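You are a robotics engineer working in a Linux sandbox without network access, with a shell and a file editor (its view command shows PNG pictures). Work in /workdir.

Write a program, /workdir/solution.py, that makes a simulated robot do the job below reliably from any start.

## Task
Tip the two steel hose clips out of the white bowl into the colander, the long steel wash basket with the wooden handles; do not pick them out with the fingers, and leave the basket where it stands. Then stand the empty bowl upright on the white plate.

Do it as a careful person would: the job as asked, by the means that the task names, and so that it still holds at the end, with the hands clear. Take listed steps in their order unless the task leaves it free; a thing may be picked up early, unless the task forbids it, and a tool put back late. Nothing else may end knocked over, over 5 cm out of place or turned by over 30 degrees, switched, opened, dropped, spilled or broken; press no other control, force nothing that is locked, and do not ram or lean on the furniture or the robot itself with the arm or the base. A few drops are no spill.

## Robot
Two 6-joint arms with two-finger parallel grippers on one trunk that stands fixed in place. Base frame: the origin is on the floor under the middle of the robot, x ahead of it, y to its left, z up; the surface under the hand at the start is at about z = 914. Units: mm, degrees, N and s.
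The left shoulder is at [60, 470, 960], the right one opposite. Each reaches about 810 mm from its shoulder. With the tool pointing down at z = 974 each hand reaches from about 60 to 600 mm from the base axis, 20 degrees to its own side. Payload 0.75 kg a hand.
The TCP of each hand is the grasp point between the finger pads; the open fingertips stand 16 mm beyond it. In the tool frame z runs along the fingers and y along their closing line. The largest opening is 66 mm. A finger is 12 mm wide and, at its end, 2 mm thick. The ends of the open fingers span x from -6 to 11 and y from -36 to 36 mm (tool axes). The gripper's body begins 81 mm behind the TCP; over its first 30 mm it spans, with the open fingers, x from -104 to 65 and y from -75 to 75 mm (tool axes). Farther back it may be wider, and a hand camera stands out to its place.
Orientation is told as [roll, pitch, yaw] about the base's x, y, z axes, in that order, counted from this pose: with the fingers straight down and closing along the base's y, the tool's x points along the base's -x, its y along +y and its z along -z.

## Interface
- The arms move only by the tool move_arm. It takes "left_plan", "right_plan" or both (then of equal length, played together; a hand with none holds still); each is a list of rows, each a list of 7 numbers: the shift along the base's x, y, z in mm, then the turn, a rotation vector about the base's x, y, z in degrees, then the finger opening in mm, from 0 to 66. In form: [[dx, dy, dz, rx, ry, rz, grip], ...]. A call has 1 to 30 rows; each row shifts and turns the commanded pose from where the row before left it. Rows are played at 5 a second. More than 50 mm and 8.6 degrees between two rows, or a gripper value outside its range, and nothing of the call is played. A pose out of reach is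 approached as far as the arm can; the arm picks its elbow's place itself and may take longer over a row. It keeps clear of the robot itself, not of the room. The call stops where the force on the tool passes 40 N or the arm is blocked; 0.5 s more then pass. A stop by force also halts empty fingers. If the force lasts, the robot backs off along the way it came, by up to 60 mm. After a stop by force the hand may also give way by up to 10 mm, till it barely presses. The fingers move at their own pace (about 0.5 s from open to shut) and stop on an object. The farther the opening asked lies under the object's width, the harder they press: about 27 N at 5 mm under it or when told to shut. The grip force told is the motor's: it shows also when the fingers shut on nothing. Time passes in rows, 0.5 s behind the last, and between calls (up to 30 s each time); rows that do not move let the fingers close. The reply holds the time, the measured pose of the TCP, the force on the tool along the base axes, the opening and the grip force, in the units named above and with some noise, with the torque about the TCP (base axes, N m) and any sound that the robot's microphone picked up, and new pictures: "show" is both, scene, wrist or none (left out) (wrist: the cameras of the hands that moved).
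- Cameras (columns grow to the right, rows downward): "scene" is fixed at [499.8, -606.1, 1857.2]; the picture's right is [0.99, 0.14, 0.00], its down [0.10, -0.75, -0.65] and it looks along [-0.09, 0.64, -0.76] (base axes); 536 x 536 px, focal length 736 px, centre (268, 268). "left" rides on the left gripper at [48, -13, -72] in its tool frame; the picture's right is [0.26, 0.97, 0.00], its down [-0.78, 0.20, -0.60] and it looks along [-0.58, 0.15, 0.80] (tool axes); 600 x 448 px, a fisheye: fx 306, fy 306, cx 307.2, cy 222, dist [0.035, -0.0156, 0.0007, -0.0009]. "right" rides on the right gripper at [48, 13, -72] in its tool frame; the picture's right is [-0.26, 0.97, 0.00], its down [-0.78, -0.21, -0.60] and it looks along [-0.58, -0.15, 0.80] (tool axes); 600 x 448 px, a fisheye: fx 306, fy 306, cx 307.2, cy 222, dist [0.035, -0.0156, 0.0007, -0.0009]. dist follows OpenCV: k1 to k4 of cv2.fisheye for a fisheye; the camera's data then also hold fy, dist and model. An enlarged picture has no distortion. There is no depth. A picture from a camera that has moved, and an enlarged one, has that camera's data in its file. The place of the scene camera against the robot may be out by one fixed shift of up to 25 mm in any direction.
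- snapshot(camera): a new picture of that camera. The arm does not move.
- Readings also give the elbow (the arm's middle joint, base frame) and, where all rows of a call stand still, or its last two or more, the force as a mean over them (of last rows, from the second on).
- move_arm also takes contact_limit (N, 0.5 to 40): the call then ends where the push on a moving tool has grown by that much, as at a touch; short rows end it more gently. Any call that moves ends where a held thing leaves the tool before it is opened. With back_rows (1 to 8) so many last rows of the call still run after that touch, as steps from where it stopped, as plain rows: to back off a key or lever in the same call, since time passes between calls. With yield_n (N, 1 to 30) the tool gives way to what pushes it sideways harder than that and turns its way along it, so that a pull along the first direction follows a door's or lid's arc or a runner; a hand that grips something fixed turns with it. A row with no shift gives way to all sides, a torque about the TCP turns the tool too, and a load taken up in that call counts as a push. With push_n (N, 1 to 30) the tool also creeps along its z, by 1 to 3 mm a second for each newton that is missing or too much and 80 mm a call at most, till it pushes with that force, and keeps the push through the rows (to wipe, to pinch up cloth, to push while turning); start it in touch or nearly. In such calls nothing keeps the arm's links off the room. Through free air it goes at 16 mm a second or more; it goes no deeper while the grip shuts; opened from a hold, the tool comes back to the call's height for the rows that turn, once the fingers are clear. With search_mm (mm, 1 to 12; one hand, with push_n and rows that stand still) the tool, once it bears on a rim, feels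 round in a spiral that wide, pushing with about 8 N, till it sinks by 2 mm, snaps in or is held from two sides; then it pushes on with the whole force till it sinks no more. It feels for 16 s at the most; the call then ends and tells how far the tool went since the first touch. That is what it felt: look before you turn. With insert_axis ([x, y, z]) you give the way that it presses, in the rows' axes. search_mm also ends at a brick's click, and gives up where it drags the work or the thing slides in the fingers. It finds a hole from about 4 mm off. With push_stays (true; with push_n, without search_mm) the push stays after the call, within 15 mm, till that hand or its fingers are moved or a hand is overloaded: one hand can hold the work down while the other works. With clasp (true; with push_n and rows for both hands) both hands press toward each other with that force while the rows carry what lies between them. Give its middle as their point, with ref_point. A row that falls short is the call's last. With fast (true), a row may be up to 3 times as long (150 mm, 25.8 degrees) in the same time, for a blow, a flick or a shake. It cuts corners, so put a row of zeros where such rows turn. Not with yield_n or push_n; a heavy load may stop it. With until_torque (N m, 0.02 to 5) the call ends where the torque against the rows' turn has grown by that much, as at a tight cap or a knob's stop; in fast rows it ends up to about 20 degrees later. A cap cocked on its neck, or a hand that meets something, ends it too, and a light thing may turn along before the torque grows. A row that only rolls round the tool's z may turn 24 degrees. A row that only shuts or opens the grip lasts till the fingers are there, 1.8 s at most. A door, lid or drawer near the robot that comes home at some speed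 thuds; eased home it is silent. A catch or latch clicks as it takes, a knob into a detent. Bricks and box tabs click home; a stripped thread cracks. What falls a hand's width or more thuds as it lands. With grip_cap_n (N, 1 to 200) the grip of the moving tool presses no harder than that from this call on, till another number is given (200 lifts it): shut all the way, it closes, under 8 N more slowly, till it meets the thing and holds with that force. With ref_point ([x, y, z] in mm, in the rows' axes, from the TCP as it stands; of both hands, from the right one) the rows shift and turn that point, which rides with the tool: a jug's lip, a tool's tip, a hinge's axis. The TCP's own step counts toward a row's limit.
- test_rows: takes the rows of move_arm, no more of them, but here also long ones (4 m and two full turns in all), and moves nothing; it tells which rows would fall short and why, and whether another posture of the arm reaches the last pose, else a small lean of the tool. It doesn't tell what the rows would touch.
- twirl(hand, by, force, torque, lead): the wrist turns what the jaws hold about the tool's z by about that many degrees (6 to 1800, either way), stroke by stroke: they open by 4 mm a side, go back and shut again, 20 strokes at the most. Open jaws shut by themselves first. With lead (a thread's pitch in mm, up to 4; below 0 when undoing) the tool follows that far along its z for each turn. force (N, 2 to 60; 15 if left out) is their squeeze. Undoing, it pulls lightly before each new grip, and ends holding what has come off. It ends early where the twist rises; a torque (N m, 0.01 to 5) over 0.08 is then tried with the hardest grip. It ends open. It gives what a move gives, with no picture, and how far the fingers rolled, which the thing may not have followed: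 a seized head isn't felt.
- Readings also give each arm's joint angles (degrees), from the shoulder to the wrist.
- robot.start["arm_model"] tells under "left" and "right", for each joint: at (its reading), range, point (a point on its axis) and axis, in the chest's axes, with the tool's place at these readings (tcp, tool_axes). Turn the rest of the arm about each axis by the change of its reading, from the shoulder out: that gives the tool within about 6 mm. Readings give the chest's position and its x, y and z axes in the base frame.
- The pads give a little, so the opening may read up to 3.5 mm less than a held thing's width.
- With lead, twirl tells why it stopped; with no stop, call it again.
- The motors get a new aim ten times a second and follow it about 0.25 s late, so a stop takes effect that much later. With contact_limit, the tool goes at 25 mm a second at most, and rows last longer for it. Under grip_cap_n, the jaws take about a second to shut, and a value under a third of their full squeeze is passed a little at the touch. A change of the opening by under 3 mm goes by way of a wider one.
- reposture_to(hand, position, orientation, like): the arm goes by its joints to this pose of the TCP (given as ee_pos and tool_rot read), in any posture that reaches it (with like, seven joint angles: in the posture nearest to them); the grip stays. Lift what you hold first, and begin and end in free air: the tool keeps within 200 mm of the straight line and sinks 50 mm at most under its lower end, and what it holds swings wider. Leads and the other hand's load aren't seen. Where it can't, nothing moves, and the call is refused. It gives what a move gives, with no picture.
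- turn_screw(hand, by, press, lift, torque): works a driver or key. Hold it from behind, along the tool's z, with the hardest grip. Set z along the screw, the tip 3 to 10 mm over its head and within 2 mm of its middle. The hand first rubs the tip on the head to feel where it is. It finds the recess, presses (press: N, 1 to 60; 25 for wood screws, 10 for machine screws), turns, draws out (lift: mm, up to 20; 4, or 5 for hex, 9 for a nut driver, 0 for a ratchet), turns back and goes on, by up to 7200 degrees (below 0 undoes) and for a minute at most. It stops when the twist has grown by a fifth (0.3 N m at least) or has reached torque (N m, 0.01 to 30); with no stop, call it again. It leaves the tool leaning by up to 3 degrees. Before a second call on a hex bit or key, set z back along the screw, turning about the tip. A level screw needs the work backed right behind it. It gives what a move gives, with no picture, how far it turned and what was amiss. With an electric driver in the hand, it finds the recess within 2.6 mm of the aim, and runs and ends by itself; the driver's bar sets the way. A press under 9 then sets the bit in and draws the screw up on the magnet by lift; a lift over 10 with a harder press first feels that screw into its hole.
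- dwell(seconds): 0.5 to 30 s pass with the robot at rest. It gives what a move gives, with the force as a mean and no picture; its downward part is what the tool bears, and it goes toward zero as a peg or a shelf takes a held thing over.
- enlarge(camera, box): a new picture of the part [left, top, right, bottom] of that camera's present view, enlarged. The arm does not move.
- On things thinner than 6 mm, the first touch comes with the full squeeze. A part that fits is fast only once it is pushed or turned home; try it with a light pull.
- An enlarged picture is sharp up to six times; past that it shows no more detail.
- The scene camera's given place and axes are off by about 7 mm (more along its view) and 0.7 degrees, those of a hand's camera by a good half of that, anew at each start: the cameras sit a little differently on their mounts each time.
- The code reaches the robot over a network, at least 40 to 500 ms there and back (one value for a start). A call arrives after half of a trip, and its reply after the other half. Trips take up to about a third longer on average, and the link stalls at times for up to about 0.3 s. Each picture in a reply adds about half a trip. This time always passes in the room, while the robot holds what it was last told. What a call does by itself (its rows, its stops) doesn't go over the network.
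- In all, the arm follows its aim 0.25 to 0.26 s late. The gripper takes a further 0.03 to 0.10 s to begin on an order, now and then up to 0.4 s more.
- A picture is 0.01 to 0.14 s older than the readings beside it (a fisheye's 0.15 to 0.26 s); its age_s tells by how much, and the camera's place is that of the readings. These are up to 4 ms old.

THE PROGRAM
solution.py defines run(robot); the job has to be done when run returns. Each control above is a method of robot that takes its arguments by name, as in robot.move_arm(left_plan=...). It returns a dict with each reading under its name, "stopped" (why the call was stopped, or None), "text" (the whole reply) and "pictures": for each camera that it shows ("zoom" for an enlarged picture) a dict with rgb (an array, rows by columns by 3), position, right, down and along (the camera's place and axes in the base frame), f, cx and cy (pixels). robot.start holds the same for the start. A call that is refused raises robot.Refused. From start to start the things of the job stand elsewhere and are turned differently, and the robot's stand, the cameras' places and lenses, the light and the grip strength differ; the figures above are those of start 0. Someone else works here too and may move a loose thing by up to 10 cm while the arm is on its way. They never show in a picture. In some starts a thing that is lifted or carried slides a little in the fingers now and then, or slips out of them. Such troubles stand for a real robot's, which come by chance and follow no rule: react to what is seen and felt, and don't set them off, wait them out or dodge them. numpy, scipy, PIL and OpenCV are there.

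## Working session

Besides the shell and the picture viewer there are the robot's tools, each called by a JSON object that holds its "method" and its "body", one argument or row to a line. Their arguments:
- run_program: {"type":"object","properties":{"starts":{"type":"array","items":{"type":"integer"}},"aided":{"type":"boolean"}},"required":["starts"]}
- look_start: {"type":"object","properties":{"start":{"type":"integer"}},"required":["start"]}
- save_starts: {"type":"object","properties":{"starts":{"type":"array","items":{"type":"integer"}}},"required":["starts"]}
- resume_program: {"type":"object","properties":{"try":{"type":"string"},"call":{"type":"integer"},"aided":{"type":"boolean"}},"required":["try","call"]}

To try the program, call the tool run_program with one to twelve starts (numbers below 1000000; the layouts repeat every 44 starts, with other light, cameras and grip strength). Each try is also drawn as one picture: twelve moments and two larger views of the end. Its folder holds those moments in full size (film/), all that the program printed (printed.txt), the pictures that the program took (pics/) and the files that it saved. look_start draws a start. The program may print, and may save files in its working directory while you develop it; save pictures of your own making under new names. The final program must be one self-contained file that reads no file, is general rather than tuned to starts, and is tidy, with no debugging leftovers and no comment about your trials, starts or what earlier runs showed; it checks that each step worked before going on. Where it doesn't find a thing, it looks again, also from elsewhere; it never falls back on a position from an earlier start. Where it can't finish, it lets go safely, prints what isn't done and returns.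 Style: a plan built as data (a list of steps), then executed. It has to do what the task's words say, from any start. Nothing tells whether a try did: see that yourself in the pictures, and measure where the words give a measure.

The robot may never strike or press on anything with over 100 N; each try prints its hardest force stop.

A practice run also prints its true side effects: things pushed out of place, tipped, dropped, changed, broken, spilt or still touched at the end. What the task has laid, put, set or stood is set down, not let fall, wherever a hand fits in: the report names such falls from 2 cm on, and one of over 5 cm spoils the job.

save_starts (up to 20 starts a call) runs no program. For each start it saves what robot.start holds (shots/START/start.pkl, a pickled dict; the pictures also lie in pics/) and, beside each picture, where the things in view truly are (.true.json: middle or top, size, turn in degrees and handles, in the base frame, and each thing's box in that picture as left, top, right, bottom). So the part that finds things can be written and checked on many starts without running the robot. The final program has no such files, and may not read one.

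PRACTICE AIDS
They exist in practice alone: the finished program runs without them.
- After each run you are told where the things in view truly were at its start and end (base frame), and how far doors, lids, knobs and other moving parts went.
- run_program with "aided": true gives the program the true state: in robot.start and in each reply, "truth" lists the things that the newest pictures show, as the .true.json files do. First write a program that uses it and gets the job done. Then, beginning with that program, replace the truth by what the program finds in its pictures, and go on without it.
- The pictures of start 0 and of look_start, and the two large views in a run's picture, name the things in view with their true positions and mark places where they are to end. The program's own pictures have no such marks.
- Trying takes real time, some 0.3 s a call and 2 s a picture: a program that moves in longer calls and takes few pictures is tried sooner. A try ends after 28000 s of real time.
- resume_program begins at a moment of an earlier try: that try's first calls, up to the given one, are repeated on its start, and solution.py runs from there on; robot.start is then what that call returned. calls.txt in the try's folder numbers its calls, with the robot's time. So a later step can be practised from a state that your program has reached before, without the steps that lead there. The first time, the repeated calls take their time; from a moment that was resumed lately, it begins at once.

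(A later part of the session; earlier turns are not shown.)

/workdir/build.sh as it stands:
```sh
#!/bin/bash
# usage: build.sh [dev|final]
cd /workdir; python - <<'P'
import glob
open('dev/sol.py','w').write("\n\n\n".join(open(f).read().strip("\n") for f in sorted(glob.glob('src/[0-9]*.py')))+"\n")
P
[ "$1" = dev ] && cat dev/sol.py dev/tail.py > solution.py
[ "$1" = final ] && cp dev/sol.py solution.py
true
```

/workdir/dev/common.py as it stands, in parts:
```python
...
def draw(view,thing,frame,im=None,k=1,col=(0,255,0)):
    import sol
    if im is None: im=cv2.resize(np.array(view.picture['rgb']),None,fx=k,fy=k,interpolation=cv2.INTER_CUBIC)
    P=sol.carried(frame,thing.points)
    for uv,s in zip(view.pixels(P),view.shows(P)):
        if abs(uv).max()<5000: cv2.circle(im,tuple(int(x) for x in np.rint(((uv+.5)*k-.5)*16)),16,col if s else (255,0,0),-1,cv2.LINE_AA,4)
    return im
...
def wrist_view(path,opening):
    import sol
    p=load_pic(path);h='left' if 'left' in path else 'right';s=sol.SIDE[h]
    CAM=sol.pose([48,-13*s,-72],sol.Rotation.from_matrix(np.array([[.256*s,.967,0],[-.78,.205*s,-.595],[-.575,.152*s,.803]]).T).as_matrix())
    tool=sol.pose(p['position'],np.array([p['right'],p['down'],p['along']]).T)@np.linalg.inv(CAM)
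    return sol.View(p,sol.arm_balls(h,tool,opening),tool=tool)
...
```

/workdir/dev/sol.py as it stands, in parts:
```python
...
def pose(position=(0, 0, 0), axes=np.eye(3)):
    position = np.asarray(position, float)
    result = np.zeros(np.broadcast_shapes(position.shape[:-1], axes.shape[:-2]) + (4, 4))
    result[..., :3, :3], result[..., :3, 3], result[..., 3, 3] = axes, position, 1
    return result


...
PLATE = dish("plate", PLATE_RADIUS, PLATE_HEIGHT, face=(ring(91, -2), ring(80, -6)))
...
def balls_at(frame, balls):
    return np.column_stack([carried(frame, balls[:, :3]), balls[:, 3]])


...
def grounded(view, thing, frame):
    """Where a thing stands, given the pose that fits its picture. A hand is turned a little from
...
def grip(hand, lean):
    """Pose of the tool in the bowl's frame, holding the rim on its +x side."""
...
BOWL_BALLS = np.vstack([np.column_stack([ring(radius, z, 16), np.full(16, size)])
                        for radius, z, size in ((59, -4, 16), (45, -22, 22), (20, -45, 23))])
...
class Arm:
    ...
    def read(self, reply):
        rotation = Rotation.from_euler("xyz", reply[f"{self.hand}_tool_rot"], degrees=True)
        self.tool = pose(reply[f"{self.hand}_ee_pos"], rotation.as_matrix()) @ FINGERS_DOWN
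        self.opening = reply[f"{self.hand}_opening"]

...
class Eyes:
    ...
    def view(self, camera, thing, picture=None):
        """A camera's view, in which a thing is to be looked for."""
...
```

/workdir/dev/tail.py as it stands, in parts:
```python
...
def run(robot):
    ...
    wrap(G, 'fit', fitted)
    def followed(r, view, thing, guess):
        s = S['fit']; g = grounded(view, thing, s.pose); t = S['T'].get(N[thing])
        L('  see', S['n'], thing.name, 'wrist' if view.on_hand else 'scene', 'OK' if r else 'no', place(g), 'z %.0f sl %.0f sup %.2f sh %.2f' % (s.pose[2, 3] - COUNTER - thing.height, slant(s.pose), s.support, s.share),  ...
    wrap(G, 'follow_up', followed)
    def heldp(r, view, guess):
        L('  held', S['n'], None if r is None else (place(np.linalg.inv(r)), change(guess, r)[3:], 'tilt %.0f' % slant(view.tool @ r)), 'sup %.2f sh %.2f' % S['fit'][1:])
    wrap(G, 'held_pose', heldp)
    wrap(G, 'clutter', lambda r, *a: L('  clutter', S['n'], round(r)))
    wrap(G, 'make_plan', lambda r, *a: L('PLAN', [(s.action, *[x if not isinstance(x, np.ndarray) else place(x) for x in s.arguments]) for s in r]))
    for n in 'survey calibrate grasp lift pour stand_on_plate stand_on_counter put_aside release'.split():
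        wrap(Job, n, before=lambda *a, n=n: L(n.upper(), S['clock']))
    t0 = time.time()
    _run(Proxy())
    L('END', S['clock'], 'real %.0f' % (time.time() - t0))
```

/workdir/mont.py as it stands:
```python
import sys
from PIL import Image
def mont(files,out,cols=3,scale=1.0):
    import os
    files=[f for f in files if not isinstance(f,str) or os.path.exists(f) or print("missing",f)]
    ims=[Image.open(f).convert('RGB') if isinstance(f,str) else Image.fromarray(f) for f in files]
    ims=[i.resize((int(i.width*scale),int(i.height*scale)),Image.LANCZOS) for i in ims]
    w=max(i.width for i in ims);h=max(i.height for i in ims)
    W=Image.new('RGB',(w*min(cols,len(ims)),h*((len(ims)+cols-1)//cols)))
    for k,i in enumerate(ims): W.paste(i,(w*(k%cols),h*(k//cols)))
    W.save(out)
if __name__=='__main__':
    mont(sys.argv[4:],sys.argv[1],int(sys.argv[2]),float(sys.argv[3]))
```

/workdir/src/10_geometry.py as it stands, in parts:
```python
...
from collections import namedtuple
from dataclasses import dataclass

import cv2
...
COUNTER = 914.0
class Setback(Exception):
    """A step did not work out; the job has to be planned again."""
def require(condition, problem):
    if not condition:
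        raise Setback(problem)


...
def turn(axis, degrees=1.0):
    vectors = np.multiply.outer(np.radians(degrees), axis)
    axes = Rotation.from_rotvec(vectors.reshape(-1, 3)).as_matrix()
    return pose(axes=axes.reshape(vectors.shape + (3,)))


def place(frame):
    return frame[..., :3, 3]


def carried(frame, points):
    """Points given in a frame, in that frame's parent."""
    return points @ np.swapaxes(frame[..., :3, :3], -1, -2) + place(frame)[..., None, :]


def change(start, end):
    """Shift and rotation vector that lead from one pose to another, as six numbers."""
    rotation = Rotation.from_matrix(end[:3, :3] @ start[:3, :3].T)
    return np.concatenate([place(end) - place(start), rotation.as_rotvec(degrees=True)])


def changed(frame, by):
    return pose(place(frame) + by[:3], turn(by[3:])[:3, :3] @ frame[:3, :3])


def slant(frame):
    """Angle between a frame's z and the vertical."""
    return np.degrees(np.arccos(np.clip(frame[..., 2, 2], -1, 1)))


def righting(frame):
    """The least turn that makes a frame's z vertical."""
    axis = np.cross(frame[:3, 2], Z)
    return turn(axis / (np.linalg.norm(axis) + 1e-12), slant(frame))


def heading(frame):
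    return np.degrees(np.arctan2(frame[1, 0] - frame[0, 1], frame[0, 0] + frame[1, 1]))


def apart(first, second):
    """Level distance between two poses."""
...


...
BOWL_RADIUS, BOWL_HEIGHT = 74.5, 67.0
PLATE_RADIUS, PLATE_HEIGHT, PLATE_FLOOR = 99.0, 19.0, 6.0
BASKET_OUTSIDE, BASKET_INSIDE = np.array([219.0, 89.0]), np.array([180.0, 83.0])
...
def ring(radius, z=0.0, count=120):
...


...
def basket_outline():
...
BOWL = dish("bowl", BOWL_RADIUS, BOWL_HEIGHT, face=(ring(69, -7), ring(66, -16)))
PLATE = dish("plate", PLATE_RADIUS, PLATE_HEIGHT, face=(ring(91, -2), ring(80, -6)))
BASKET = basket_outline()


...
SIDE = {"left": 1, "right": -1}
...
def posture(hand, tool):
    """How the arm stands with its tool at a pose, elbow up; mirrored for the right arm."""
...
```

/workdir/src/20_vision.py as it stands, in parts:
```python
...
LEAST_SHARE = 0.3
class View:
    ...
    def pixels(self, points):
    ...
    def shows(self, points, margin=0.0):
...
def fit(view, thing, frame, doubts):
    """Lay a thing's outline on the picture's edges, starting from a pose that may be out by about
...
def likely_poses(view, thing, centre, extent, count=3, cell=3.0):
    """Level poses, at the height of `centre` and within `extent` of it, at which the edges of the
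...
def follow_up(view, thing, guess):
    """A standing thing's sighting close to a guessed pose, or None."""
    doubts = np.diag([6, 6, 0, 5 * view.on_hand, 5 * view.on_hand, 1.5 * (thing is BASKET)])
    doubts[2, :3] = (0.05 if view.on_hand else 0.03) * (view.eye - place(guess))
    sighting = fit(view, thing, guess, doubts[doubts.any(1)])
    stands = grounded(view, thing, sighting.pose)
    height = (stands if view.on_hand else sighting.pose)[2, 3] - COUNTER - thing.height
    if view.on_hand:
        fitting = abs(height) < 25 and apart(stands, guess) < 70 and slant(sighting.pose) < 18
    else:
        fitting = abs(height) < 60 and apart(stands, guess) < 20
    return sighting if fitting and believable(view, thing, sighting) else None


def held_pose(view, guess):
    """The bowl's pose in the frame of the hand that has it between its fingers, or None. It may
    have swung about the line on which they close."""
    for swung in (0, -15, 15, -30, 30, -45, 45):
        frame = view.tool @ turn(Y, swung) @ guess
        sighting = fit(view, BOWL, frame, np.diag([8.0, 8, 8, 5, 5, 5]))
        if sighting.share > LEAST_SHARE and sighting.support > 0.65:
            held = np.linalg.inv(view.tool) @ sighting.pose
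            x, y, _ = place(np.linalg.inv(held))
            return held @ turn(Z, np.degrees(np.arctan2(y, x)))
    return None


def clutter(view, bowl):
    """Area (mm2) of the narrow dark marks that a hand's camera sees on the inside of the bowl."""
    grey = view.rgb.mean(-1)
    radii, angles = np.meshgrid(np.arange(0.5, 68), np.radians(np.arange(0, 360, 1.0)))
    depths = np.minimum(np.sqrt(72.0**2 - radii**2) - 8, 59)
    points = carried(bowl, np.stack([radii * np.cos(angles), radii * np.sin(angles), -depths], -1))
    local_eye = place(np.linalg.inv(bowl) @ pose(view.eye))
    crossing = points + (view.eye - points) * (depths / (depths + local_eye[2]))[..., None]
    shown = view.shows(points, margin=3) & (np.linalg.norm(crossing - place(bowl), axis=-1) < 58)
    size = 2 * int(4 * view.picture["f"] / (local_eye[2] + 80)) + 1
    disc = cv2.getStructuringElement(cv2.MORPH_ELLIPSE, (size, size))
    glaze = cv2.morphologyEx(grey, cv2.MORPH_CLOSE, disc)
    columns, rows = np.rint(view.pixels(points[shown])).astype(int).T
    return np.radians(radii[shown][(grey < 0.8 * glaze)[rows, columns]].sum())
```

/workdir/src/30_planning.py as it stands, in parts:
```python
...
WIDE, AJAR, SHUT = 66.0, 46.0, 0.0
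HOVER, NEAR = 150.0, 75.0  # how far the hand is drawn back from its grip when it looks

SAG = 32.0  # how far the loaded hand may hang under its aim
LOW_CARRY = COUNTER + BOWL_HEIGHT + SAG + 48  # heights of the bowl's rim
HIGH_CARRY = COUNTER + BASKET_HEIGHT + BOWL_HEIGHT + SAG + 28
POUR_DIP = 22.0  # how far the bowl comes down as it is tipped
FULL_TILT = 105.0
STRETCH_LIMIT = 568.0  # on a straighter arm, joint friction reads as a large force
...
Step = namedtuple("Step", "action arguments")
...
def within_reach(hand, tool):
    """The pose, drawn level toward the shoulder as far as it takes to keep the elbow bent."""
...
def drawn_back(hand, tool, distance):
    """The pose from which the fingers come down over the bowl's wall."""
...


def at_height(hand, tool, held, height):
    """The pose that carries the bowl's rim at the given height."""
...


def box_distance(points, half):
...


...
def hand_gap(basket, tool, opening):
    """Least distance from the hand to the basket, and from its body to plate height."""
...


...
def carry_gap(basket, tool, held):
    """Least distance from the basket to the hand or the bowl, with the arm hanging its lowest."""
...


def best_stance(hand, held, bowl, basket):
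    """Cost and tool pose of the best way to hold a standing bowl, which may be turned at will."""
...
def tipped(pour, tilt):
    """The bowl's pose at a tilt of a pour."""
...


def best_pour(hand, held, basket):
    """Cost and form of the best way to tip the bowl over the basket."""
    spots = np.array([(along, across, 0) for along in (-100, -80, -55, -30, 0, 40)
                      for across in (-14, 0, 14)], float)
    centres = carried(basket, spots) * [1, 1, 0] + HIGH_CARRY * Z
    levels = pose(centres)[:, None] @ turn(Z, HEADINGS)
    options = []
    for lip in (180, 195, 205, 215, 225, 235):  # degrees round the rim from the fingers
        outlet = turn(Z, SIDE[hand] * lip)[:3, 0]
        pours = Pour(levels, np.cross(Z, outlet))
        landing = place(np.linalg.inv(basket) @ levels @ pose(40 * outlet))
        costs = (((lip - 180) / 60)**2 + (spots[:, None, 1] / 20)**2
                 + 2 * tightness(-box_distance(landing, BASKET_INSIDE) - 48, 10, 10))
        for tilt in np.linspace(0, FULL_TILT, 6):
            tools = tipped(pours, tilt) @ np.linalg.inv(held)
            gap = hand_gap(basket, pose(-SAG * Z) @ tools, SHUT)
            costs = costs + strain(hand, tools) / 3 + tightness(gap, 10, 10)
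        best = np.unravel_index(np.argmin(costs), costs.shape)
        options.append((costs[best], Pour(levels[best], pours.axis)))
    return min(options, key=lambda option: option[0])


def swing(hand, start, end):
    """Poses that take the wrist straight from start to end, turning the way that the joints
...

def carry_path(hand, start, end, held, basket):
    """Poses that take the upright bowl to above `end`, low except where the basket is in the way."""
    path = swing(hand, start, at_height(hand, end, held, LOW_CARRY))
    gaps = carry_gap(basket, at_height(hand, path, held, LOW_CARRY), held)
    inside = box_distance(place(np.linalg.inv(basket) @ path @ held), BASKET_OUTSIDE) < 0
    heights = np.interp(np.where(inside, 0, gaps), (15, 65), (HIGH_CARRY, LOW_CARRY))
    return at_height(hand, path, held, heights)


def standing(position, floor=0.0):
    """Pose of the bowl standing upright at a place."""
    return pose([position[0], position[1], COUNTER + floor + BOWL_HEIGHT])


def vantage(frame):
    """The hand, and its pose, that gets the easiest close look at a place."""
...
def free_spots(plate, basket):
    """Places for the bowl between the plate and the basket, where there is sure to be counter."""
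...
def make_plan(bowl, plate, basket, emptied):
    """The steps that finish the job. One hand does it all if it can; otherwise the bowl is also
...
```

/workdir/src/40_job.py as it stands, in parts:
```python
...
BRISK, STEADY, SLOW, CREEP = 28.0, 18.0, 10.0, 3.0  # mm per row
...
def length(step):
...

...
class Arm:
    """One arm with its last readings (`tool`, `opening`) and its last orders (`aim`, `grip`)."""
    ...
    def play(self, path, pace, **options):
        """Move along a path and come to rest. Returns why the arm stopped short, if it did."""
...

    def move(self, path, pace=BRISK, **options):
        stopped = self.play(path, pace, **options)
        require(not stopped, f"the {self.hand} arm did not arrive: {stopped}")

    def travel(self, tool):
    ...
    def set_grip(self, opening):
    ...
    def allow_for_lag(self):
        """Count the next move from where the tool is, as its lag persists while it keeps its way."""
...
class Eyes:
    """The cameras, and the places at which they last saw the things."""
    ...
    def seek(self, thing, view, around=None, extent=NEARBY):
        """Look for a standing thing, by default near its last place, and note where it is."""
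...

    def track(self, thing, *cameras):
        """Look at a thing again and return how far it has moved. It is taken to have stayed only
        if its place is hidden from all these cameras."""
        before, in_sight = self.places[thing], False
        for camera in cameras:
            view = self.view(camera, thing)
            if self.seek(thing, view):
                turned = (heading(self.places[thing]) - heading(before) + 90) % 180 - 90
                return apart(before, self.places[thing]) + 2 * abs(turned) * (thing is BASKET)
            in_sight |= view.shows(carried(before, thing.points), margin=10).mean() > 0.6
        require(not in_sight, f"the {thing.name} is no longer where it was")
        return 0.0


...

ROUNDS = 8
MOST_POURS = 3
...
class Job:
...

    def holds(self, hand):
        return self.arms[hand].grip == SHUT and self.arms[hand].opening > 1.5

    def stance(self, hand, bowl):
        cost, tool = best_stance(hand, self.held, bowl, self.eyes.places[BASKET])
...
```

View /workdir/pics/m.png

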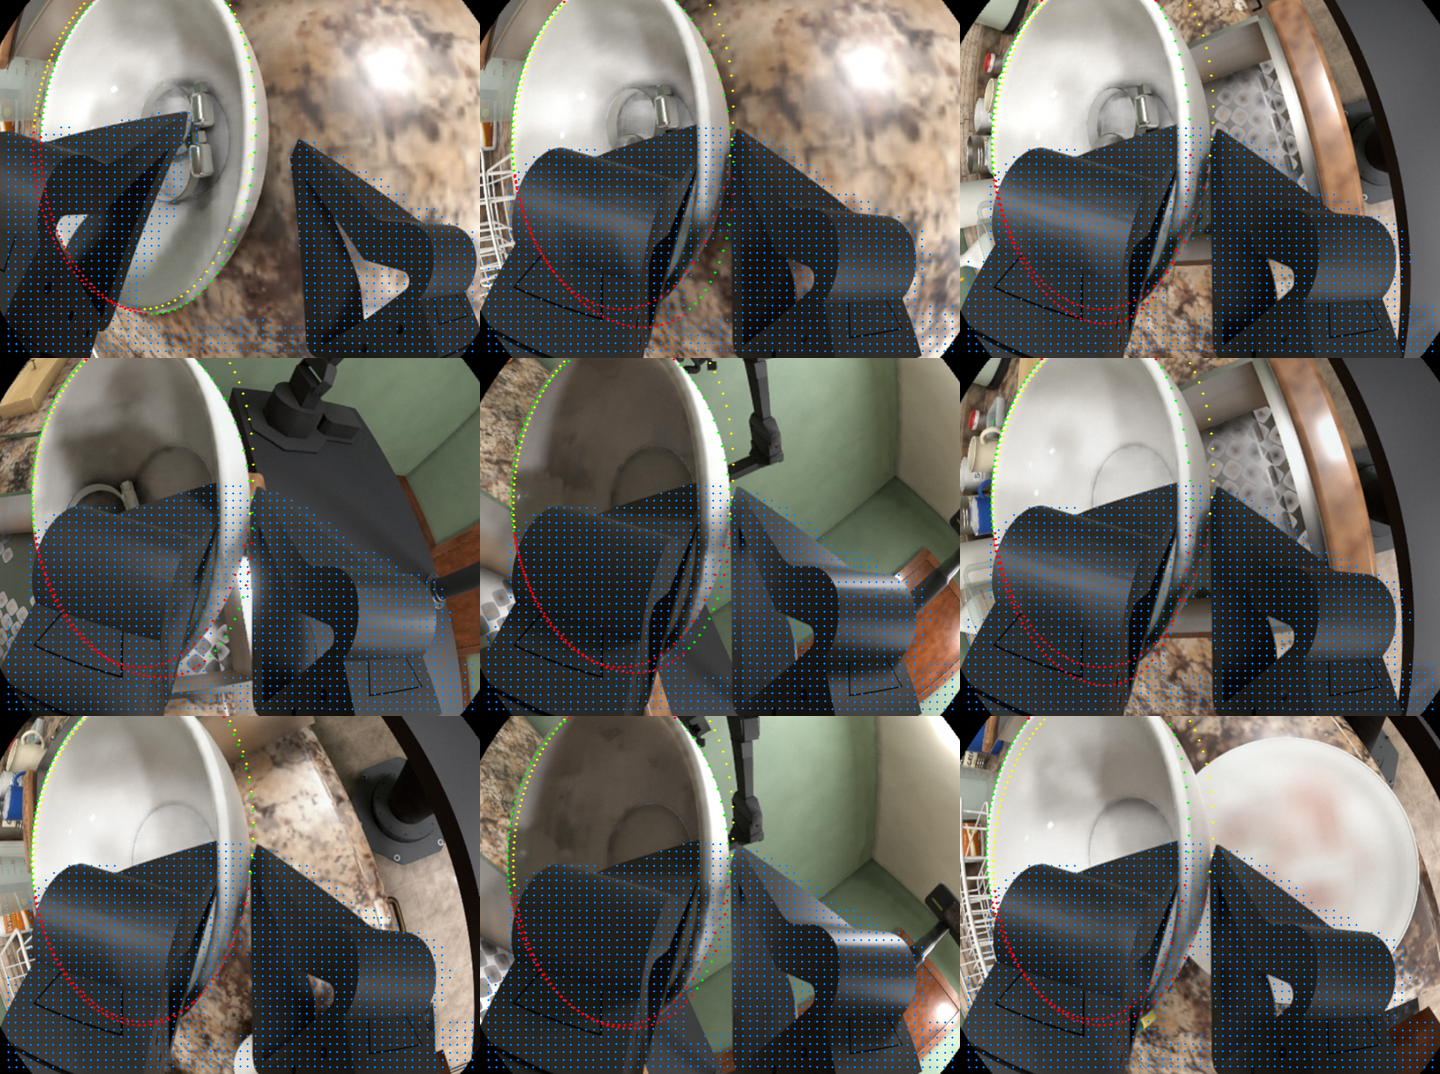

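```bash
cd /workdir && python - <<'E'
p='src/10_geometry.py';s=open(p).read()
s=s.replace("BASKET = basket_outline()","BASKET = basket_outline()\nFAR_RIM = replace(BOWL, points=BOWL.points[24:97], tangents=BOWL.tangents[24:97])")
s=s.replace("import dataclass\n","import dataclass, replace\n")
open(p,'w').write(s)
p='src/20_vision.py';s=open(p).read()
a=s.index("def held_pose")
s=s[:a]+'''def held_pose(view, guess):
    """The bowl's pose in the frame of the hand that holds it, or None. Being round, the bowl turns
    about its middle when it slides in the fingers; they are kept on its +x side."""
    doubts = np.diag([0, 0, 0, 7.0, 7.0, 7.0])[3:]
    for slide in [np.zeros(3), *ring(14, count=6), *ring(28, count=10)]:
        sighting = fit(view, FAR_RIM, view.tool @ guess @ turn(slide), doubts)
        if sighting.share > LEAST_SHARE and sighting.support > 0.7:
            held = np.linalg.inv(view.tool) @ sighting.pose
            x, y, _ = place(np.linalg.inv(held))
            return held @ turn(Z, np.degrees(np.arctan2(y, x)))
    return None


def clutter(view, bowl):
    """Area (mm2) of the narrow dark marks that a hand's camera sees on the bottom of the bowl."""
    def region(points):
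        corners = np.rint(view.pixels(carried(bowl, points))).astype(np.int32)
        return cv2.fillPoly(np.zeros(grey.shape, np.uint8), [corners], 1)

    grey = view.rgb.mean(-1)
    size = 2 * int(4 * view.picture["f"] / np.linalg.norm(view.eye - carried(bowl, -55 * Z))) + 1
    disc = cv2.getStructuringElement(cv2.MORPH_ELLIPSE, (size, size))
    marks = (grey < 0.75 * cv2.morphologyEx(grey, cv2.MORPH_CLOSE, disc)) & region(ring(60))
    grid = np.mgrid[-40:41, -40:41, -55:-54].reshape(3, -1).T
    bottom = carried(bowl, grid[np.hypot(grid[:, 0], grid[:, 1]) < 40])
    columns, rows = np.rint(view.pixels(bottom[view.shows(bottom, margin=2)])).astype(int).T
    return int(marks[rows, columns].sum())
'''
open(p,'w').write(s)
E
./build.sh; cd dev; cat > t14.py <<'E'
from common import *
from sol import *
import glob,time
ims=[]
for run,lean in (('008_start0',25),('004_start6',35),('004_start5',35)):
  g0=g=np.linalg.inv(grip('left',lean))
  ns=(19,22,26,30,33,35,38,42,65,67,71,74,77,79,82,85,105,108,110,113,116,120,122,124,128,129,131,135) if run[2]=='8' else (5,8,9,10,11,12,14,15,16,18,19)
  for n in ns:
    v=wrist_view(f'../runs/{run}/pics/{n:03d}_left.png',10);t=time.time()
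    h=held_pose(v,g)
    if h is not None: g=h
    print(n,None if h is None else ((np.linalg.inv(g0)@h)[:2,2]*57).round(),clutter(v,v.tool@g),'%.1f'%(time.time()-t),end=' | ')
    if run[-1]=='5' and n>11 or h is None: ims.append(draw(v,FAR_RIM,v.tool@g))
  print()
mont(ims[:12],'/workdir/pics/m.png',4,0.6)
E
python t14.py
```

```text
19 [ 1. -1.] 94 0.0 | 22 [ 2. -1.] 85 0.0 | 26 [ 2. -1.] 114 0.0 | 30 [ 1. -2.] 138 0.0 | 33 [ 1. -0.] 4 0.0 | 35 [ 1. -1.] 8 0.0 | 38 [ 1. -1.] 0 0.0 | 42 [ 1. -1.] 0 0.0 | 65 [ 3. -1.] 0 0.0 | 67 [ 3. -1.] 0 0.0 | 71 [ 3. -0.] 0 0.0 | 74 [ 3. -0.] 20 0.0 | 77 None 14 0.2 | 79 None 15 0.2 | 82 [ 3. -0.] 0 0.0 | 85 [ 3. -0.] 0 0.0 | 105 [-3. -1.] 15 0.0 | 108 [ 5. -4.] 0 0.0 | 110 [ 5. -4.] 0 0.0 | 113 [ 5. -4.] 0 0.0 | 116 [ 5. -4.] 23 0.0 | 120 [ 5. -2.] 31 0.0 | 122 [ 5. -2.] 46 0.0 | 124 [ 5. -4.] 0 0.0 | 128 [ 5. -4.] 26 0.0 | 129 [ 5. -4.] 26 0.0 | 131 [ 5. -4.] 18 0.0 | 135 [ 5. -4.] 0 0.0 | 
5 [-3.  4.] 8 0.0 | 8 [-5. -0.] 17 0.0 | 9 [-5. -1.] 13 0.0 | 10 [-3.  2.] 52 0.0 | 11 [-4. -0.] 90 0.0 | 12 None 135 0.2 | 14 None 15 0.2 | 15 None 7 0.2 | 16 None 0 0.2 | 18 [-4. -2.] 0 0.0 | 19 [-3.  0.] 14 0.0 | 
5 None 55 0.2 | 8 None 62 0.2 | 9 [6. 1.] 57 0.0 | 10 [5. 0.] 6 0.0 | 11 [6. 3.] 174 0.0 | 12 [ 8. -1.] 172 0.0 | 14 [12. -0.] 209 0.0 | 15 None 21 0.2 | 16 None 4 0.2 | 18 [16. -1.] 0 0.0 | 19 [17.  1.] 0 0.0 | 
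```

View /workdir/pics/m.png

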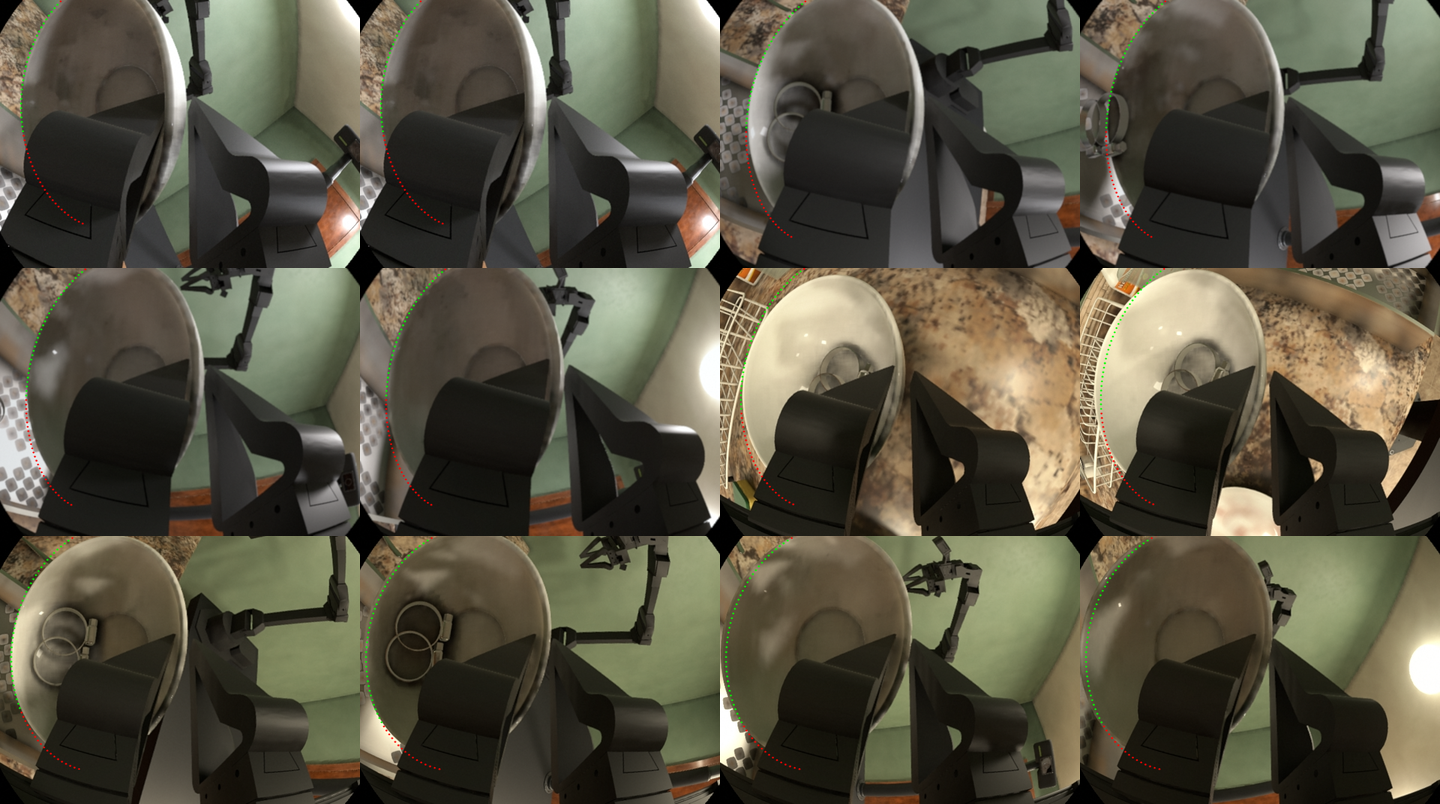

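```bash
cd /workdir && python - <<'E'
p='src/20_vision.py';s=open(p).read()
a=s.index("def held_pose")
s=s[:a]+'''def held_pose(view, guess):
    """The bowl's pose in the frame of the hand that holds it, or None. Being round, the bowl turns
    about its middle when it slides in the fingers; they are kept on its +x side."""
    held, support = None, 0.4
    for slide in [np.zeros(3), *ring(14, count=6), *ring(28, count=10)]:
        sighting = fit(view, FAR_RIM, view.tool @ guess @ turn(slide), np.diag([1.5] * 3 + [7] * 3))
        if sighting.share > LEAST_SHARE and sighting.support > support:
            held = pose(place(guess), view.tool[:3, :3].T @ sighting.pose[:3, :3])
            support = sighting.support + 0.1
    if held is None:
        return None
    x, y, _ = place(np.linalg.inv(held))
    return held @ turn(Z, np.degrees(np.arctan2(y, x)))


def clutter(view, bowl):
    """The share of the bowl's bottom on which a hand's camera sees fine detail; glaze has none."""
    bottom = carried(bowl, np.vstack([ring(r, -59, 6 * r) for r in range(1, 20)]))
    pixels = view.pixels(bottom[view.shows(bottom, margin=3)])
    columns, rows = np.rint(pixels).astype(int).T
    millimetre = view.picture["f"] / np.linalg.norm(view.eye - bottom[0])
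    fine, coarse = (cv2.GaussianBlur(view.rgb.mean(-1), (0, 0), size * millimetre)[rows, columns]
                    for size in (0.5, 1.8))
    return (abs(fine - coarse) > 0.035 * coarse + 1).sum() / max(len(pixels), 100)
'''
open(p,'w').write(s)
E
./build.sh; cd dev; sed -i "s/clutter(v,v.tool@g),'%.1f'%(time.time()-t)/round(clutter(v,v.tool@g)*100)/" t14.py; python t14.py
cat > t15.py <<'E'
from common import *
from sol import *
import glob
for run,ns,c in (('008_start0',(6,11,14),(520,100)),('008_start0',(50,57,60),(414,101)),('008_start0',(141,),(401,349)),('004_start6',(1,2),(470,100)),('004_start6',(25,),(363,353)),('004_start5',(1,2),(520,200)),('004_start5',(25,),(415,417))):
  for n in ns:
    v=wrist_view(f'../runs/{run}/pics/{n:03d}_left.png',66)
    s=follow_up(v,BOWL,next(likely_poses(v,BOWL,np.array([*c,981.]),(135,135))));print(run,n,s and round(100*clutter(v,s.pose)),end=' | ')
E
python t15.py
```

```text
19 [ 1. -1.] 36 | 22 [ 1. -1.] 35 | 26 [ 1. -1.] 32 | 30 [ 1. -1.] 0 | 33 [-1. -0.] 0 | 35 [ 0. -1.] 0 | 38 [ 1. -1.] 0 | 42 [ 1. -1.] 0 | 65 [ 3. -0.] 0 | 67 [ 2. -0.] 0 | 71 [ 2. -0.] 0 | 74 [ 3. -0.] 0 | 77 [2. 0.] 0 | 79 [ 2. -0.] 0 | 82 [ 3. -0.] 0 | 85 [ 3. -0.] 0 | 105 [-3. -1.] 62 | 108 [ 3. -3.] 0 | 110 [ 3. -3.] 0 | 113 [ 2. -3.] 0 | 116 [ 2. -3.] 0 | 120 [ 4. -2.] 1 | 122 [ 4. -2.] 0 | 124 [ 2. -3.] 0 | 128 [ 3. -3.] 0 | 129 [ 3. -3.] 0 | 131 [ 2. -3.] 0 | 135 [ 2. -3.] 0 | 
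5 [-1. -2.] 0 | 8 [ 1. -3.] 0 | 9 [ 1. -3.] 0 | 10 [ 1. -3.] 0 | 11 [ 1. -2.] 10 | 12 [-0. -3.] 7 | 14 [-0. -2.] 0 | 15 [ 2. -3.] 0 | 16 [ 0. -2.] 0 | 18 [ 1. -3.] 0 | 19 [ 1. -3.] 0 | 
5 [4. 4.] 0 | 8 [14. -0.] 4 | 9 [14. -0.] 0 | 10 [13.  1.] 0 | 11 [13.  0.] 0 | 12 [15.  0.] 0 | 14 [ 9. -0.] 0 | 15 [19. -1.] 0 | 16 [19. -1.] 0 | 18 [19. -1.] 0 | 19 [19. -1.] 0 | 
008_start0 6 21 | 008_start0 11 23 | 008_start0 14 44 | 008_start0 50 0 | 008_start0 57 0 | 008_start0 60 0 | 008_start0 141 0 | 004_start6 1 19 | 004_start6 2 29 | 004_start6 25 0 | 004_start5 1 21 | 004_start5 2 27 | 004_start5 25 0 | 
```

```bash
cd /workdir/dev; cat > t16.py <<'E'
from common import *
from sol import *
for run,n,c,lean in (('008_start0',129,(414,357),25),('008_start0',131,(414,357),25),('004_start6',19,(363,353),35),('004_start5',19,(415,417),35),('004_start7',19,(382,387),25),('004_start9',19,(364,379),15)):
    try: v=wrist_view(f'../runs/{run}/pics/{n:03d}_left.png',10)
    except Exception as e: print(e);continue
    v.blockers=np.vstack([v.blockers,balls_at(v.tool@np.linalg.inv(grip('left',lean)),BOWL_BALLS+[0,0,0,2])])
    g=next(likely_poses(v,PLATE,np.array([*c,933.]),(135,135)));print(run,n,place(g)[:2]-c)
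    r=place(g)-place(v.tool)
    for zz,tt in ((6,4),(0,4),(6,0),(0,0)):
        D=np.array([[6,0,0,0,0,0],[0,6,0,0,0,0],[0,0,zz,0,0,0],[*np.cross(X,r)*np.radians(tt),tt,0,0],[*np.cross(Y,r)*np.radians(tt),0,tt,0]])
        s=fit(v,PLATE,g,D[D.any(1)]);print('   ',zz,tt,place(grounded(v,PLATE,s.pose))-[*c,933],s.pose[:2,2]*57,np.array(s[1:]))
E
python t16.py
```

```text
008_start0 129 [-15. -15.]
    6 4 [-10.43 -10.69  10.25] [-3.18 -1.69] [0.85 0.45]
    0 4 [13.07 10.55  5.36] [7.29 7.09] [0.81 0.42]
    6 0 [-2.94 -6.57  8.25] [0. 0.] [0.89 0.44]
    0 0 [ -5.69 -10.77   0.  ] [0. 0.] [0.77 0.46]
008_start0 131 [  36. -117.]
    6 4 [  36. -117.    0.] [0. 0.] [0. 0.]
    0 4 [  36. -117.    0.] [0. 0.] [0. 0.]
    6 0 [  36. -117.    0.] [0. 0.] [0. 0.]
    0 0 [  36. -117.    0.] [0. 0.] [0. 0.]
004_start6 19 [   3. -135.]
    6 4 [   3. -135.    0.] [0. 0.] [0.   0.03]
    0 4 [   3. -135.    0.] [0. 0.] [0.   0.03]
    6 0 [   3. -135.    0.] [0. 0.] [0.   0.03]
    0 0 [   3. -135.    0.] [0. 0.] [0.   0.03]
004_start5 19 [-102.   60.]
    6 4 [-98.49  57.41   2.66] [-5.16  2.04] [-0.12  0.42]
    0 4 [-99.17  58.07  -0.98] [-4.87  2.06] [-0.14  0.43]
    6 0 [-97.81  61.22  -3.31] [0. 0.] [-0.02  0.41]
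    0 0 [-96.52  61.82   0.  ] [0. 0.] [-0.06  0.42]
[Errno 2] No such file or directory: '../runs/004_start7/pics/019_left.json'
[Errno 2] No such file or directory: '../runs/004_start9/pics/019_left.json'
```

```bash
cd /workdir && python - <<'E'
p='src/20_vision.py';s=open(p).read()
s=s.replace("view.shows(bottom, margin=3)","view.shows(bottom, margin=1.5)")
s=s.replace('''    doubts = np.diag([6, 6, 0, 5 * view.on_hand, 5 * view.on_hand, 1.5 * (thing is BASKET)])
''','''    slants = view.on_hand and view.shows(carried(guess, thing.points)).mean() > 0.6
    doubts = np.diag([6, 6, 0, 5 * slants, 5 * slants, 1.5 * (thing is BASKET)])
''').replace('''    """A standing thing's sighting close to a guessed pose, or None."""''','''    """A standing thing's sighting close to a guessed pose, or None. A slant is fitted only where
    a hand's camera sees most of the outline."""''')
open(p,'w').write(s)

p='src/30_planning.py';s=open(p).read()
s=s.replace("SAG = 32.0","SAG = 38.0").replace("SAG + 48","SAG + 44").replace("POUR_DIP = 22.0","POUR_DIP = 26.0")
s=s.replace("gap = hand_gap(basket, pose(-SAG * Z) @ tools, SHUT)","gap = hand_gap(basket, pose(-SAG * Z) @ tools, SHUT)")
a=s.index("def carry_path");b=s.index("def standing")
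s=s[:a]+'''def carry_height(hand, tool, held, basket):
    """How high the bowl's rim is carried: low, except where the basket is in the way."""
    gap = carry_gap(basket, at_height(hand, tool, held, LOW_CARRY), held)
    outside = box_distance(place(np.linalg.inv(basket) @ tool @ held), BASKET_OUTSIDE) > 0
    return np.interp(gap * outside, (15, 65), (HIGH_CARRY, LOW_CARRY))


def carry_path(hand, start, end, held, basket):
    """Poses that take the upright bowl to above `end`."""
    path = swing(hand, start, at_height(hand, end, held, carry_height(hand, end, held, basket)))
    return at_height(hand, path, held, carry_height(hand, path, held, basket))


'''+s[b:]
open(p,'w').write(s)

p='src/40_job.py';s=open(p).read()
s=s.replace('''    def move(self, path, pace=BRISK, **options):
        stopped = self.play(path, pace, **options)
        require(not stopped, f"the {self.hand} arm did not arrive: {stopped}")
''','''    def move(self, path, pace=BRISK):
        """Move to the end of a path. On an outstretched arm friction alone may read as an
        overload, so there a stopped move is taken up again, twice at most."""
        was_holding = self.holds()
        for _ in range(3):
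            stopped = self.play(path, pace)
            require(self.holds() or not was_holding, "the bowl slipped out of the fingers")
            if not stopped or posture(self.hand, self.tool).stretch < STRETCH_LIMIT - 30:
                break
            path = path[np.argmin([length(change(self.tool, ahead)) for ahead in path]):]
        require(not stopped, f"the {self.hand} arm was stopped on its way")

    def holds(self):
        return self.grip == SHUT and self.opening > 1.5
''')
s=s.replace('''    def holds(self, hand):
        return self.arms[hand].grip == SHUT and self.arms[hand].opening > 1.5

''','')
s=s.replace('''            if self.seek(thing, view):
                turned = (heading(self.places[thing]) - heading(before) + 90) % 180 - 90
                return apart(before, self.places[thing]) + 2 * abs(turned) * (thing is BASKET)
''','''            if self.seek(thing, view):
                shift = apart(before, self.places[thing])
                turned = (heading(self.places[thing]) - heading(before) + 90) % 180 - 90
                if view.on_hand and shift < 20:
                    self.places[thing] = before
                return shift + 2 * abs(turned) * (thing is BASKET)
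''')
s=s.replace('''    def track(self''','''    def align(self):
        """Correct the scene camera's place, and with it the other things' places, so that it sees
        the bowl where a hand has just seen it. Returns whether the bowl was in plain view."""
        bowl = self.places[BOWL]
        sighting = self.seek(BOWL, self.view("scene", BOWL), extent=(70, 70))
        if sighting and sighting.share > 0.5:
            self.correction += place(bowl) - place(sighting.pose)
            shift = pose((place(bowl) - place(self.places[BOWL])) * [1, 1, 0])
            self.places = {thing: shift @ frame for thing, frame in self.places.items()}
        self.places[BOWL] = bowl
        return bool(sighting and sighting.share > 0.5)

    def track(self''')
a=s.index("ROUNDS = 8")
s=s[:a]+'''ROUNDS = 9
MOST_POURS = 3
ON_PLATE = 25.0  # how far the bowl may stand from the plate's middle
CLUTTERED = 0.06  # least share of fine detail on the bowl's bottom that means a clip lies there


class Job:
    """What is known of the job's state, and the steps that plans are made of."""

    def __init__(self, robot):
        self.arms = {hand: Arm(robot, hand) for hand in SIDE}
        self.eyes = Eyes(robot, self.arms)
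        self.calibrated = self.emptied = False
        self.pours = 0
        self.held = None  # the bowl's pose in the tool frame

    def execute(self, plan):
        for step in plan:
            getattr(self, step.action)(*step.arguments)

    def fresh_start(self):
        """The steps that free the hands from wherever they are and take stock."""
        plan = []
        for hand, arm in self.arms.items():
            plan += [Step("put_aside", (hand,)), Step("release", (hand,))] * arm.holds()
            plan += [Step("park", (hand,))]
        return plan + [Step("survey", ())] + [Step("calibrate", ())] * (not self.calibrated)

    def remaining(self):
        """The steps that are still to be done."""
        poured = self.emptied or self.pours >= MOST_POURS
        if poured and self.on_plate():
            return []
        return make_plan(*(self.eyes.places[thing] for thing in (BOWL, PLATE, BASKET)), poured)

    def on_plate(self):
        places = self.eyes.places
        return BOWL in places and PLATE in places and apart(places[BOWL], places[PLATE]) < ON_PLATE

    def stance(self, hand, bowl):
        cost, tool = best_stance(hand, self.held, bowl, self.eyes.places[BASKET])
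        require(np.isfinite(cost), f"the {hand} hand cannot hold the bowl upright at that place")
        return tool

    def plate_stance(self, hand):
        return self.stance(hand, standing(place(self.eyes.places[PLATE]), PLATE_FLOOR))

    def sight_bowl(self, hand):
        """Look down at the standing bowl and into it; returns how far it is from where expected."""
        before, view = self.eyes.places[BOWL], self.eyes.view(hand, BOWL)
        sighting = self.eyes.seek(BOWL, view)
        require(sighting, f"the {hand} hand does not see the bowl standing under it")
        if clutter(view, sighting.pose) > CLUTTERED:
            self.emptied = False
        return place(self.eyes.places[BOWL]) - place(before)

    def check_hold(self, hand):
        """See how the bowl sits in the fingers; returns whether it looks empty."""
        require(self.arms[hand].holds(), "the bowl is not in the fingers")
        view = self.eyes.view(hand, BOWL)
        held = held_pose(view, self.held)
        if held is not None:
            self.held = held
        self.eyes.places[BOWL] = view.tool @ self.held
        return clutter(view, view.tool @ self.held) < CLUTTERED

    def hold_level(self, hand, height=None, drift=0.0):
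        """Bring the held bowl upright, with its rim at a height, by default that for carrying."""
        arm, to_tool = self.arms[hand], np.linalg.inv(self.held)
        bowl = arm.aim @ self.held
        goal = pose(place(bowl) + drift, (righting(bowl) @ bowl)[:3, :3])
        goal[2, 3] = height or carry_height(hand, goal @ to_tool, self.held, self.eyes.places[BASKET])
        path = [changed(bowl, part * change(bowl, goal)) for part in np.linspace(0.1, 1, 10)]
        arm.move(within_reach(hand, path @ to_tool), STEADY)

    def carry(self, hand, tool):
        arm = self.arms[hand]
        arm.move(carry_path(hand, arm.aim, tool, self.held, self.eyes.places[BASKET]), STEADY)
        self.check_hold(hand)

    def tip(self, hand, pour, start, end, pace):
        """Tilt the bowl on; returns whether it is now upended and looks empty."""
        bowls = np.array([tipped(pour, tilt) for tilt in np.linspace(start, end, 11)])
        self.arms[hand].move(within_reach(hand, bowls @ np.linalg.inv(self.held)), pace)
        return self.check_hold(hand) and slant(self.eyes.places[BOWL]) > FULL_TILT - 6

    def touch_down(self, hand, tool):
        """Lower the bowl till it bears; returns whether it does so at the height of `tool`."""
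        arm = self.arms[hand]
        arm.move([pose(25 * Z) @ tool], SLOW)
        arm.allow_for_lag()
        for _ in range(3):
            touched = arm.play([pose(-25 * Z) @ tool], CREEP, contact_limit=3)
            require(arm.holds(), "the bowl slipped out of the fingers")
            if place(arm.tool)[2] < place(tool)[2] + 16:
                return bool(touched)
        return False

    # The steps of a plan.

    def survey(self):
        self.eyes.survey()

    def calibrate(self):
        """Find the scene camera's error by looking at the bowl from close by."""
        for _ in range(2):
            hand, tool = vantage(self.eyes.places[BOWL])
            self.reach(hand, tool)
            if np.linalg.norm(self.sight_bowl(hand)) < 60:
                break
        if not self.eyes.align():
            self.park(hand)
            require(self.eyes.align(), "the scene camera does not see the bowl")
        self.calibrated = True

    def reach(self, hand, tool):
        """Bring an open hand to a pose above the things, with the other hand out of its way."""
        self.park("left" if hand == "right" else "right")
        self.arms[hand].grip = WIDE
        self.arms[hand].travel(tool)

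    def grasp(self, hand, lean):
        arm, eyes = self.arms[hand], self.eyes
        self.held = np.linalg.inv(grip(hand, lean))
        self.reach(hand, drawn_back(hand, self.stance(hand, eyes.places[BOWL]), HOVER))
        require(np.linalg.norm(self.sight_bowl(hand)) < 45, "the bowl has moved")
        eyes.align()
        require(eyes.track(BASKET, "scene") < 45, "the basket has moved")
        tool = self.stance(hand, eyes.places[BOWL])
        arm.travel(drawn_back(hand, tool, NEAR))
        shift = self.sight_bowl(hand)
        require(np.linalg.norm(shift) < 15, "the bowl has moved")
        tool = pose(shift) @ tool
        arm.grip = AJAR
        arm.allow_for_lag()
        arm.move([drawn_back(hand, tool, 50), tool], SLOW)
        between = fit(eyes.view(hand, BOWL), BOWL, arm.tool @ self.held, np.diag([8] * 3 + [5] * 3))
        require(between.support > 0.5 and apart(between.pose, arm.tool @ self.held) < 16,
                "the bowl's wall is not between the fingers")
        arm.set_grip(SHUT)
        self.check_hold(hand)
        require(arm.opening < 17, "something besides the bowl's wall is between the fingers")

    def lift(self, hand):
        """Raise the bowl a little, and away from the basket if that stands close."""
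        basket = self.eyes.places[BASKET]
        local = place(np.linalg.inv(basket) @ self.eyes.places[BOWL])
        gap = box_distance(local, BASKET_OUTSIDE) - BOWL_RADIUS
        away = np.sign(local[1]) * basket[:3, 1] * (abs(local[1]) > BASKET_OUTSIDE[1])
        self.hold_level(hand, LOW_CARRY, np.clip(35 - gap, 0, 20) * away)
        self.check_hold(hand)
        require(place(np.linalg.inv(self.held))[2] < -8, "the bowl is sliding out of the fingers")

    def pour(self, hand):
        eyes = self.eyes
        for _ in range(3):
            cost, pour = best_pour(hand, self.held, eyes.places[BASKET])
            require(np.isfinite(cost), f"the {hand} hand cannot tip the bowl over the basket")
            self.carry(hand, pour.level @ np.linalg.inv(self.held))
            if eyes.track(BASKET, "scene") < 18:
                break
        else:
            raise Setback("the basket's place is not certain")
        tilt = FULL_TILT + 6 * self.pours
        self.tip(hand, pour, 0, 50, STEADY)
        self.pours += 1
        self.emptied = (self.tip(hand, pour, 50, tilt, SLOW)
                        or self.tip(hand, pour, tilt, tilt + 10, STEADY))
        self.hold_level(hand)
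        require(self.emptied, "something is still in the bowl")

    def stand_on_plate(self, hand):
        for _ in range(3):
            tool = self.plate_stance(hand)
            self.carry(hand, pose(-80 * (tool @ self.held)[:3, 0]) @ tool)  # the plate in view
            if self.eyes.track(PLATE, "scene", hand) > 40:
                continue
            self.carry(hand, self.plate_stance(hand))
            bears = self.touch_down(hand, self.plate_stance(hand))
            self.eyes.places[BOWL] = self.arms[hand].tool @ self.held
            self.eyes.track(PLATE, "scene")
            if bears and self.on_plate():
                return
            self.hold_level(hand)
        raise Setback("the bowl does not come to stand on the plate")

    def stand_on_counter(self, hand, spot):
        self.carry(hand, self.stance(hand, spot))
        require(self.touch_down(hand, self.stance(hand, spot)), "the bowl does not reach the counter")

    def put_aside(self, hand):
        """Stand the bowl on the nearest free spot, unless it is still on the counter."""
        plate, basket = self.eyes.places[PLATE], self.eyes.places[BASKET]
        bowl = self.arms[hand].tool @ self.held
        if place(bowl)[2] > COUNTER + BOWL_HEIGHT + 15:
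            self.hold_level(hand)
            spots = free_spots(plate, basket) + [standing(place(plate), PLATE_FLOOR)]
            costs = [apart(spot, bowl) / 50 + best_stance(hand, self.held, spot, basket)[0]
                     for spot in spots]
            self.stand_on_counter(hand, spots[np.argmin(costs)])

    def release(self, hand):
        arm = self.arms[hand]
        self.eyes.places[BOWL] = standing(place(arm.tool @ self.held))
        arm.set_grip(AJAR)
        tool = arm.aim
        arm.move([drawn_back(hand, tool, NEAR)], STEADY)
        arm.grip = WIDE
        arm.move([drawn_back(hand, tool, HOVER)])
        self.sight_bowl(hand)

    def park(self, hand):
        arm = self.arms[hand]
        low = COUNTER + 175 - place(arm.aim)[2]
        if low > 10:
            arm.set_grip(AJAR)
            arm.move([drawn_back(hand, arm.aim, low)], STEADY)
        arm.grip = WIDE
        arm.travel(arm.home)


def run(robot):
    job = Job(robot)
    for _ in range(4):
        try:
            job.execute(job.fresh_start())
            plan = job.remaining()
            if not plan:
                print("Done")
                return
            job.execute(plan)
        except (Setback, robot.Refused) as setback:
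            print(f"Setback: {setback}")
    print("Not done")
'''
open(p,'w').write(s)
E
sed -i "s/L('  clutter', S\['n'\], round(r))/L('  clutter', S['n'], round(100*r))/" dev/tail.py
python - <<'E'
p='/workdir/dev/tail.py';s=open(p).read()
s=s.replace("""None if r is None else (place(np.linalg.inv(r)), change(guess, r)[3:], 'tilt %.0f' % slant(view.tool @ r)), 'sup %.2f sh %.2f' % S['fit'][1:])""","""*([None] if r is None else (place(np.linalg.inv(r)), change(guess, r)[3:], 'tilt %.0f' % slant(view.tool @ r))))""")
open(p,'w').write(s)
E
./build.sh dev
```

```text
(no output)
```

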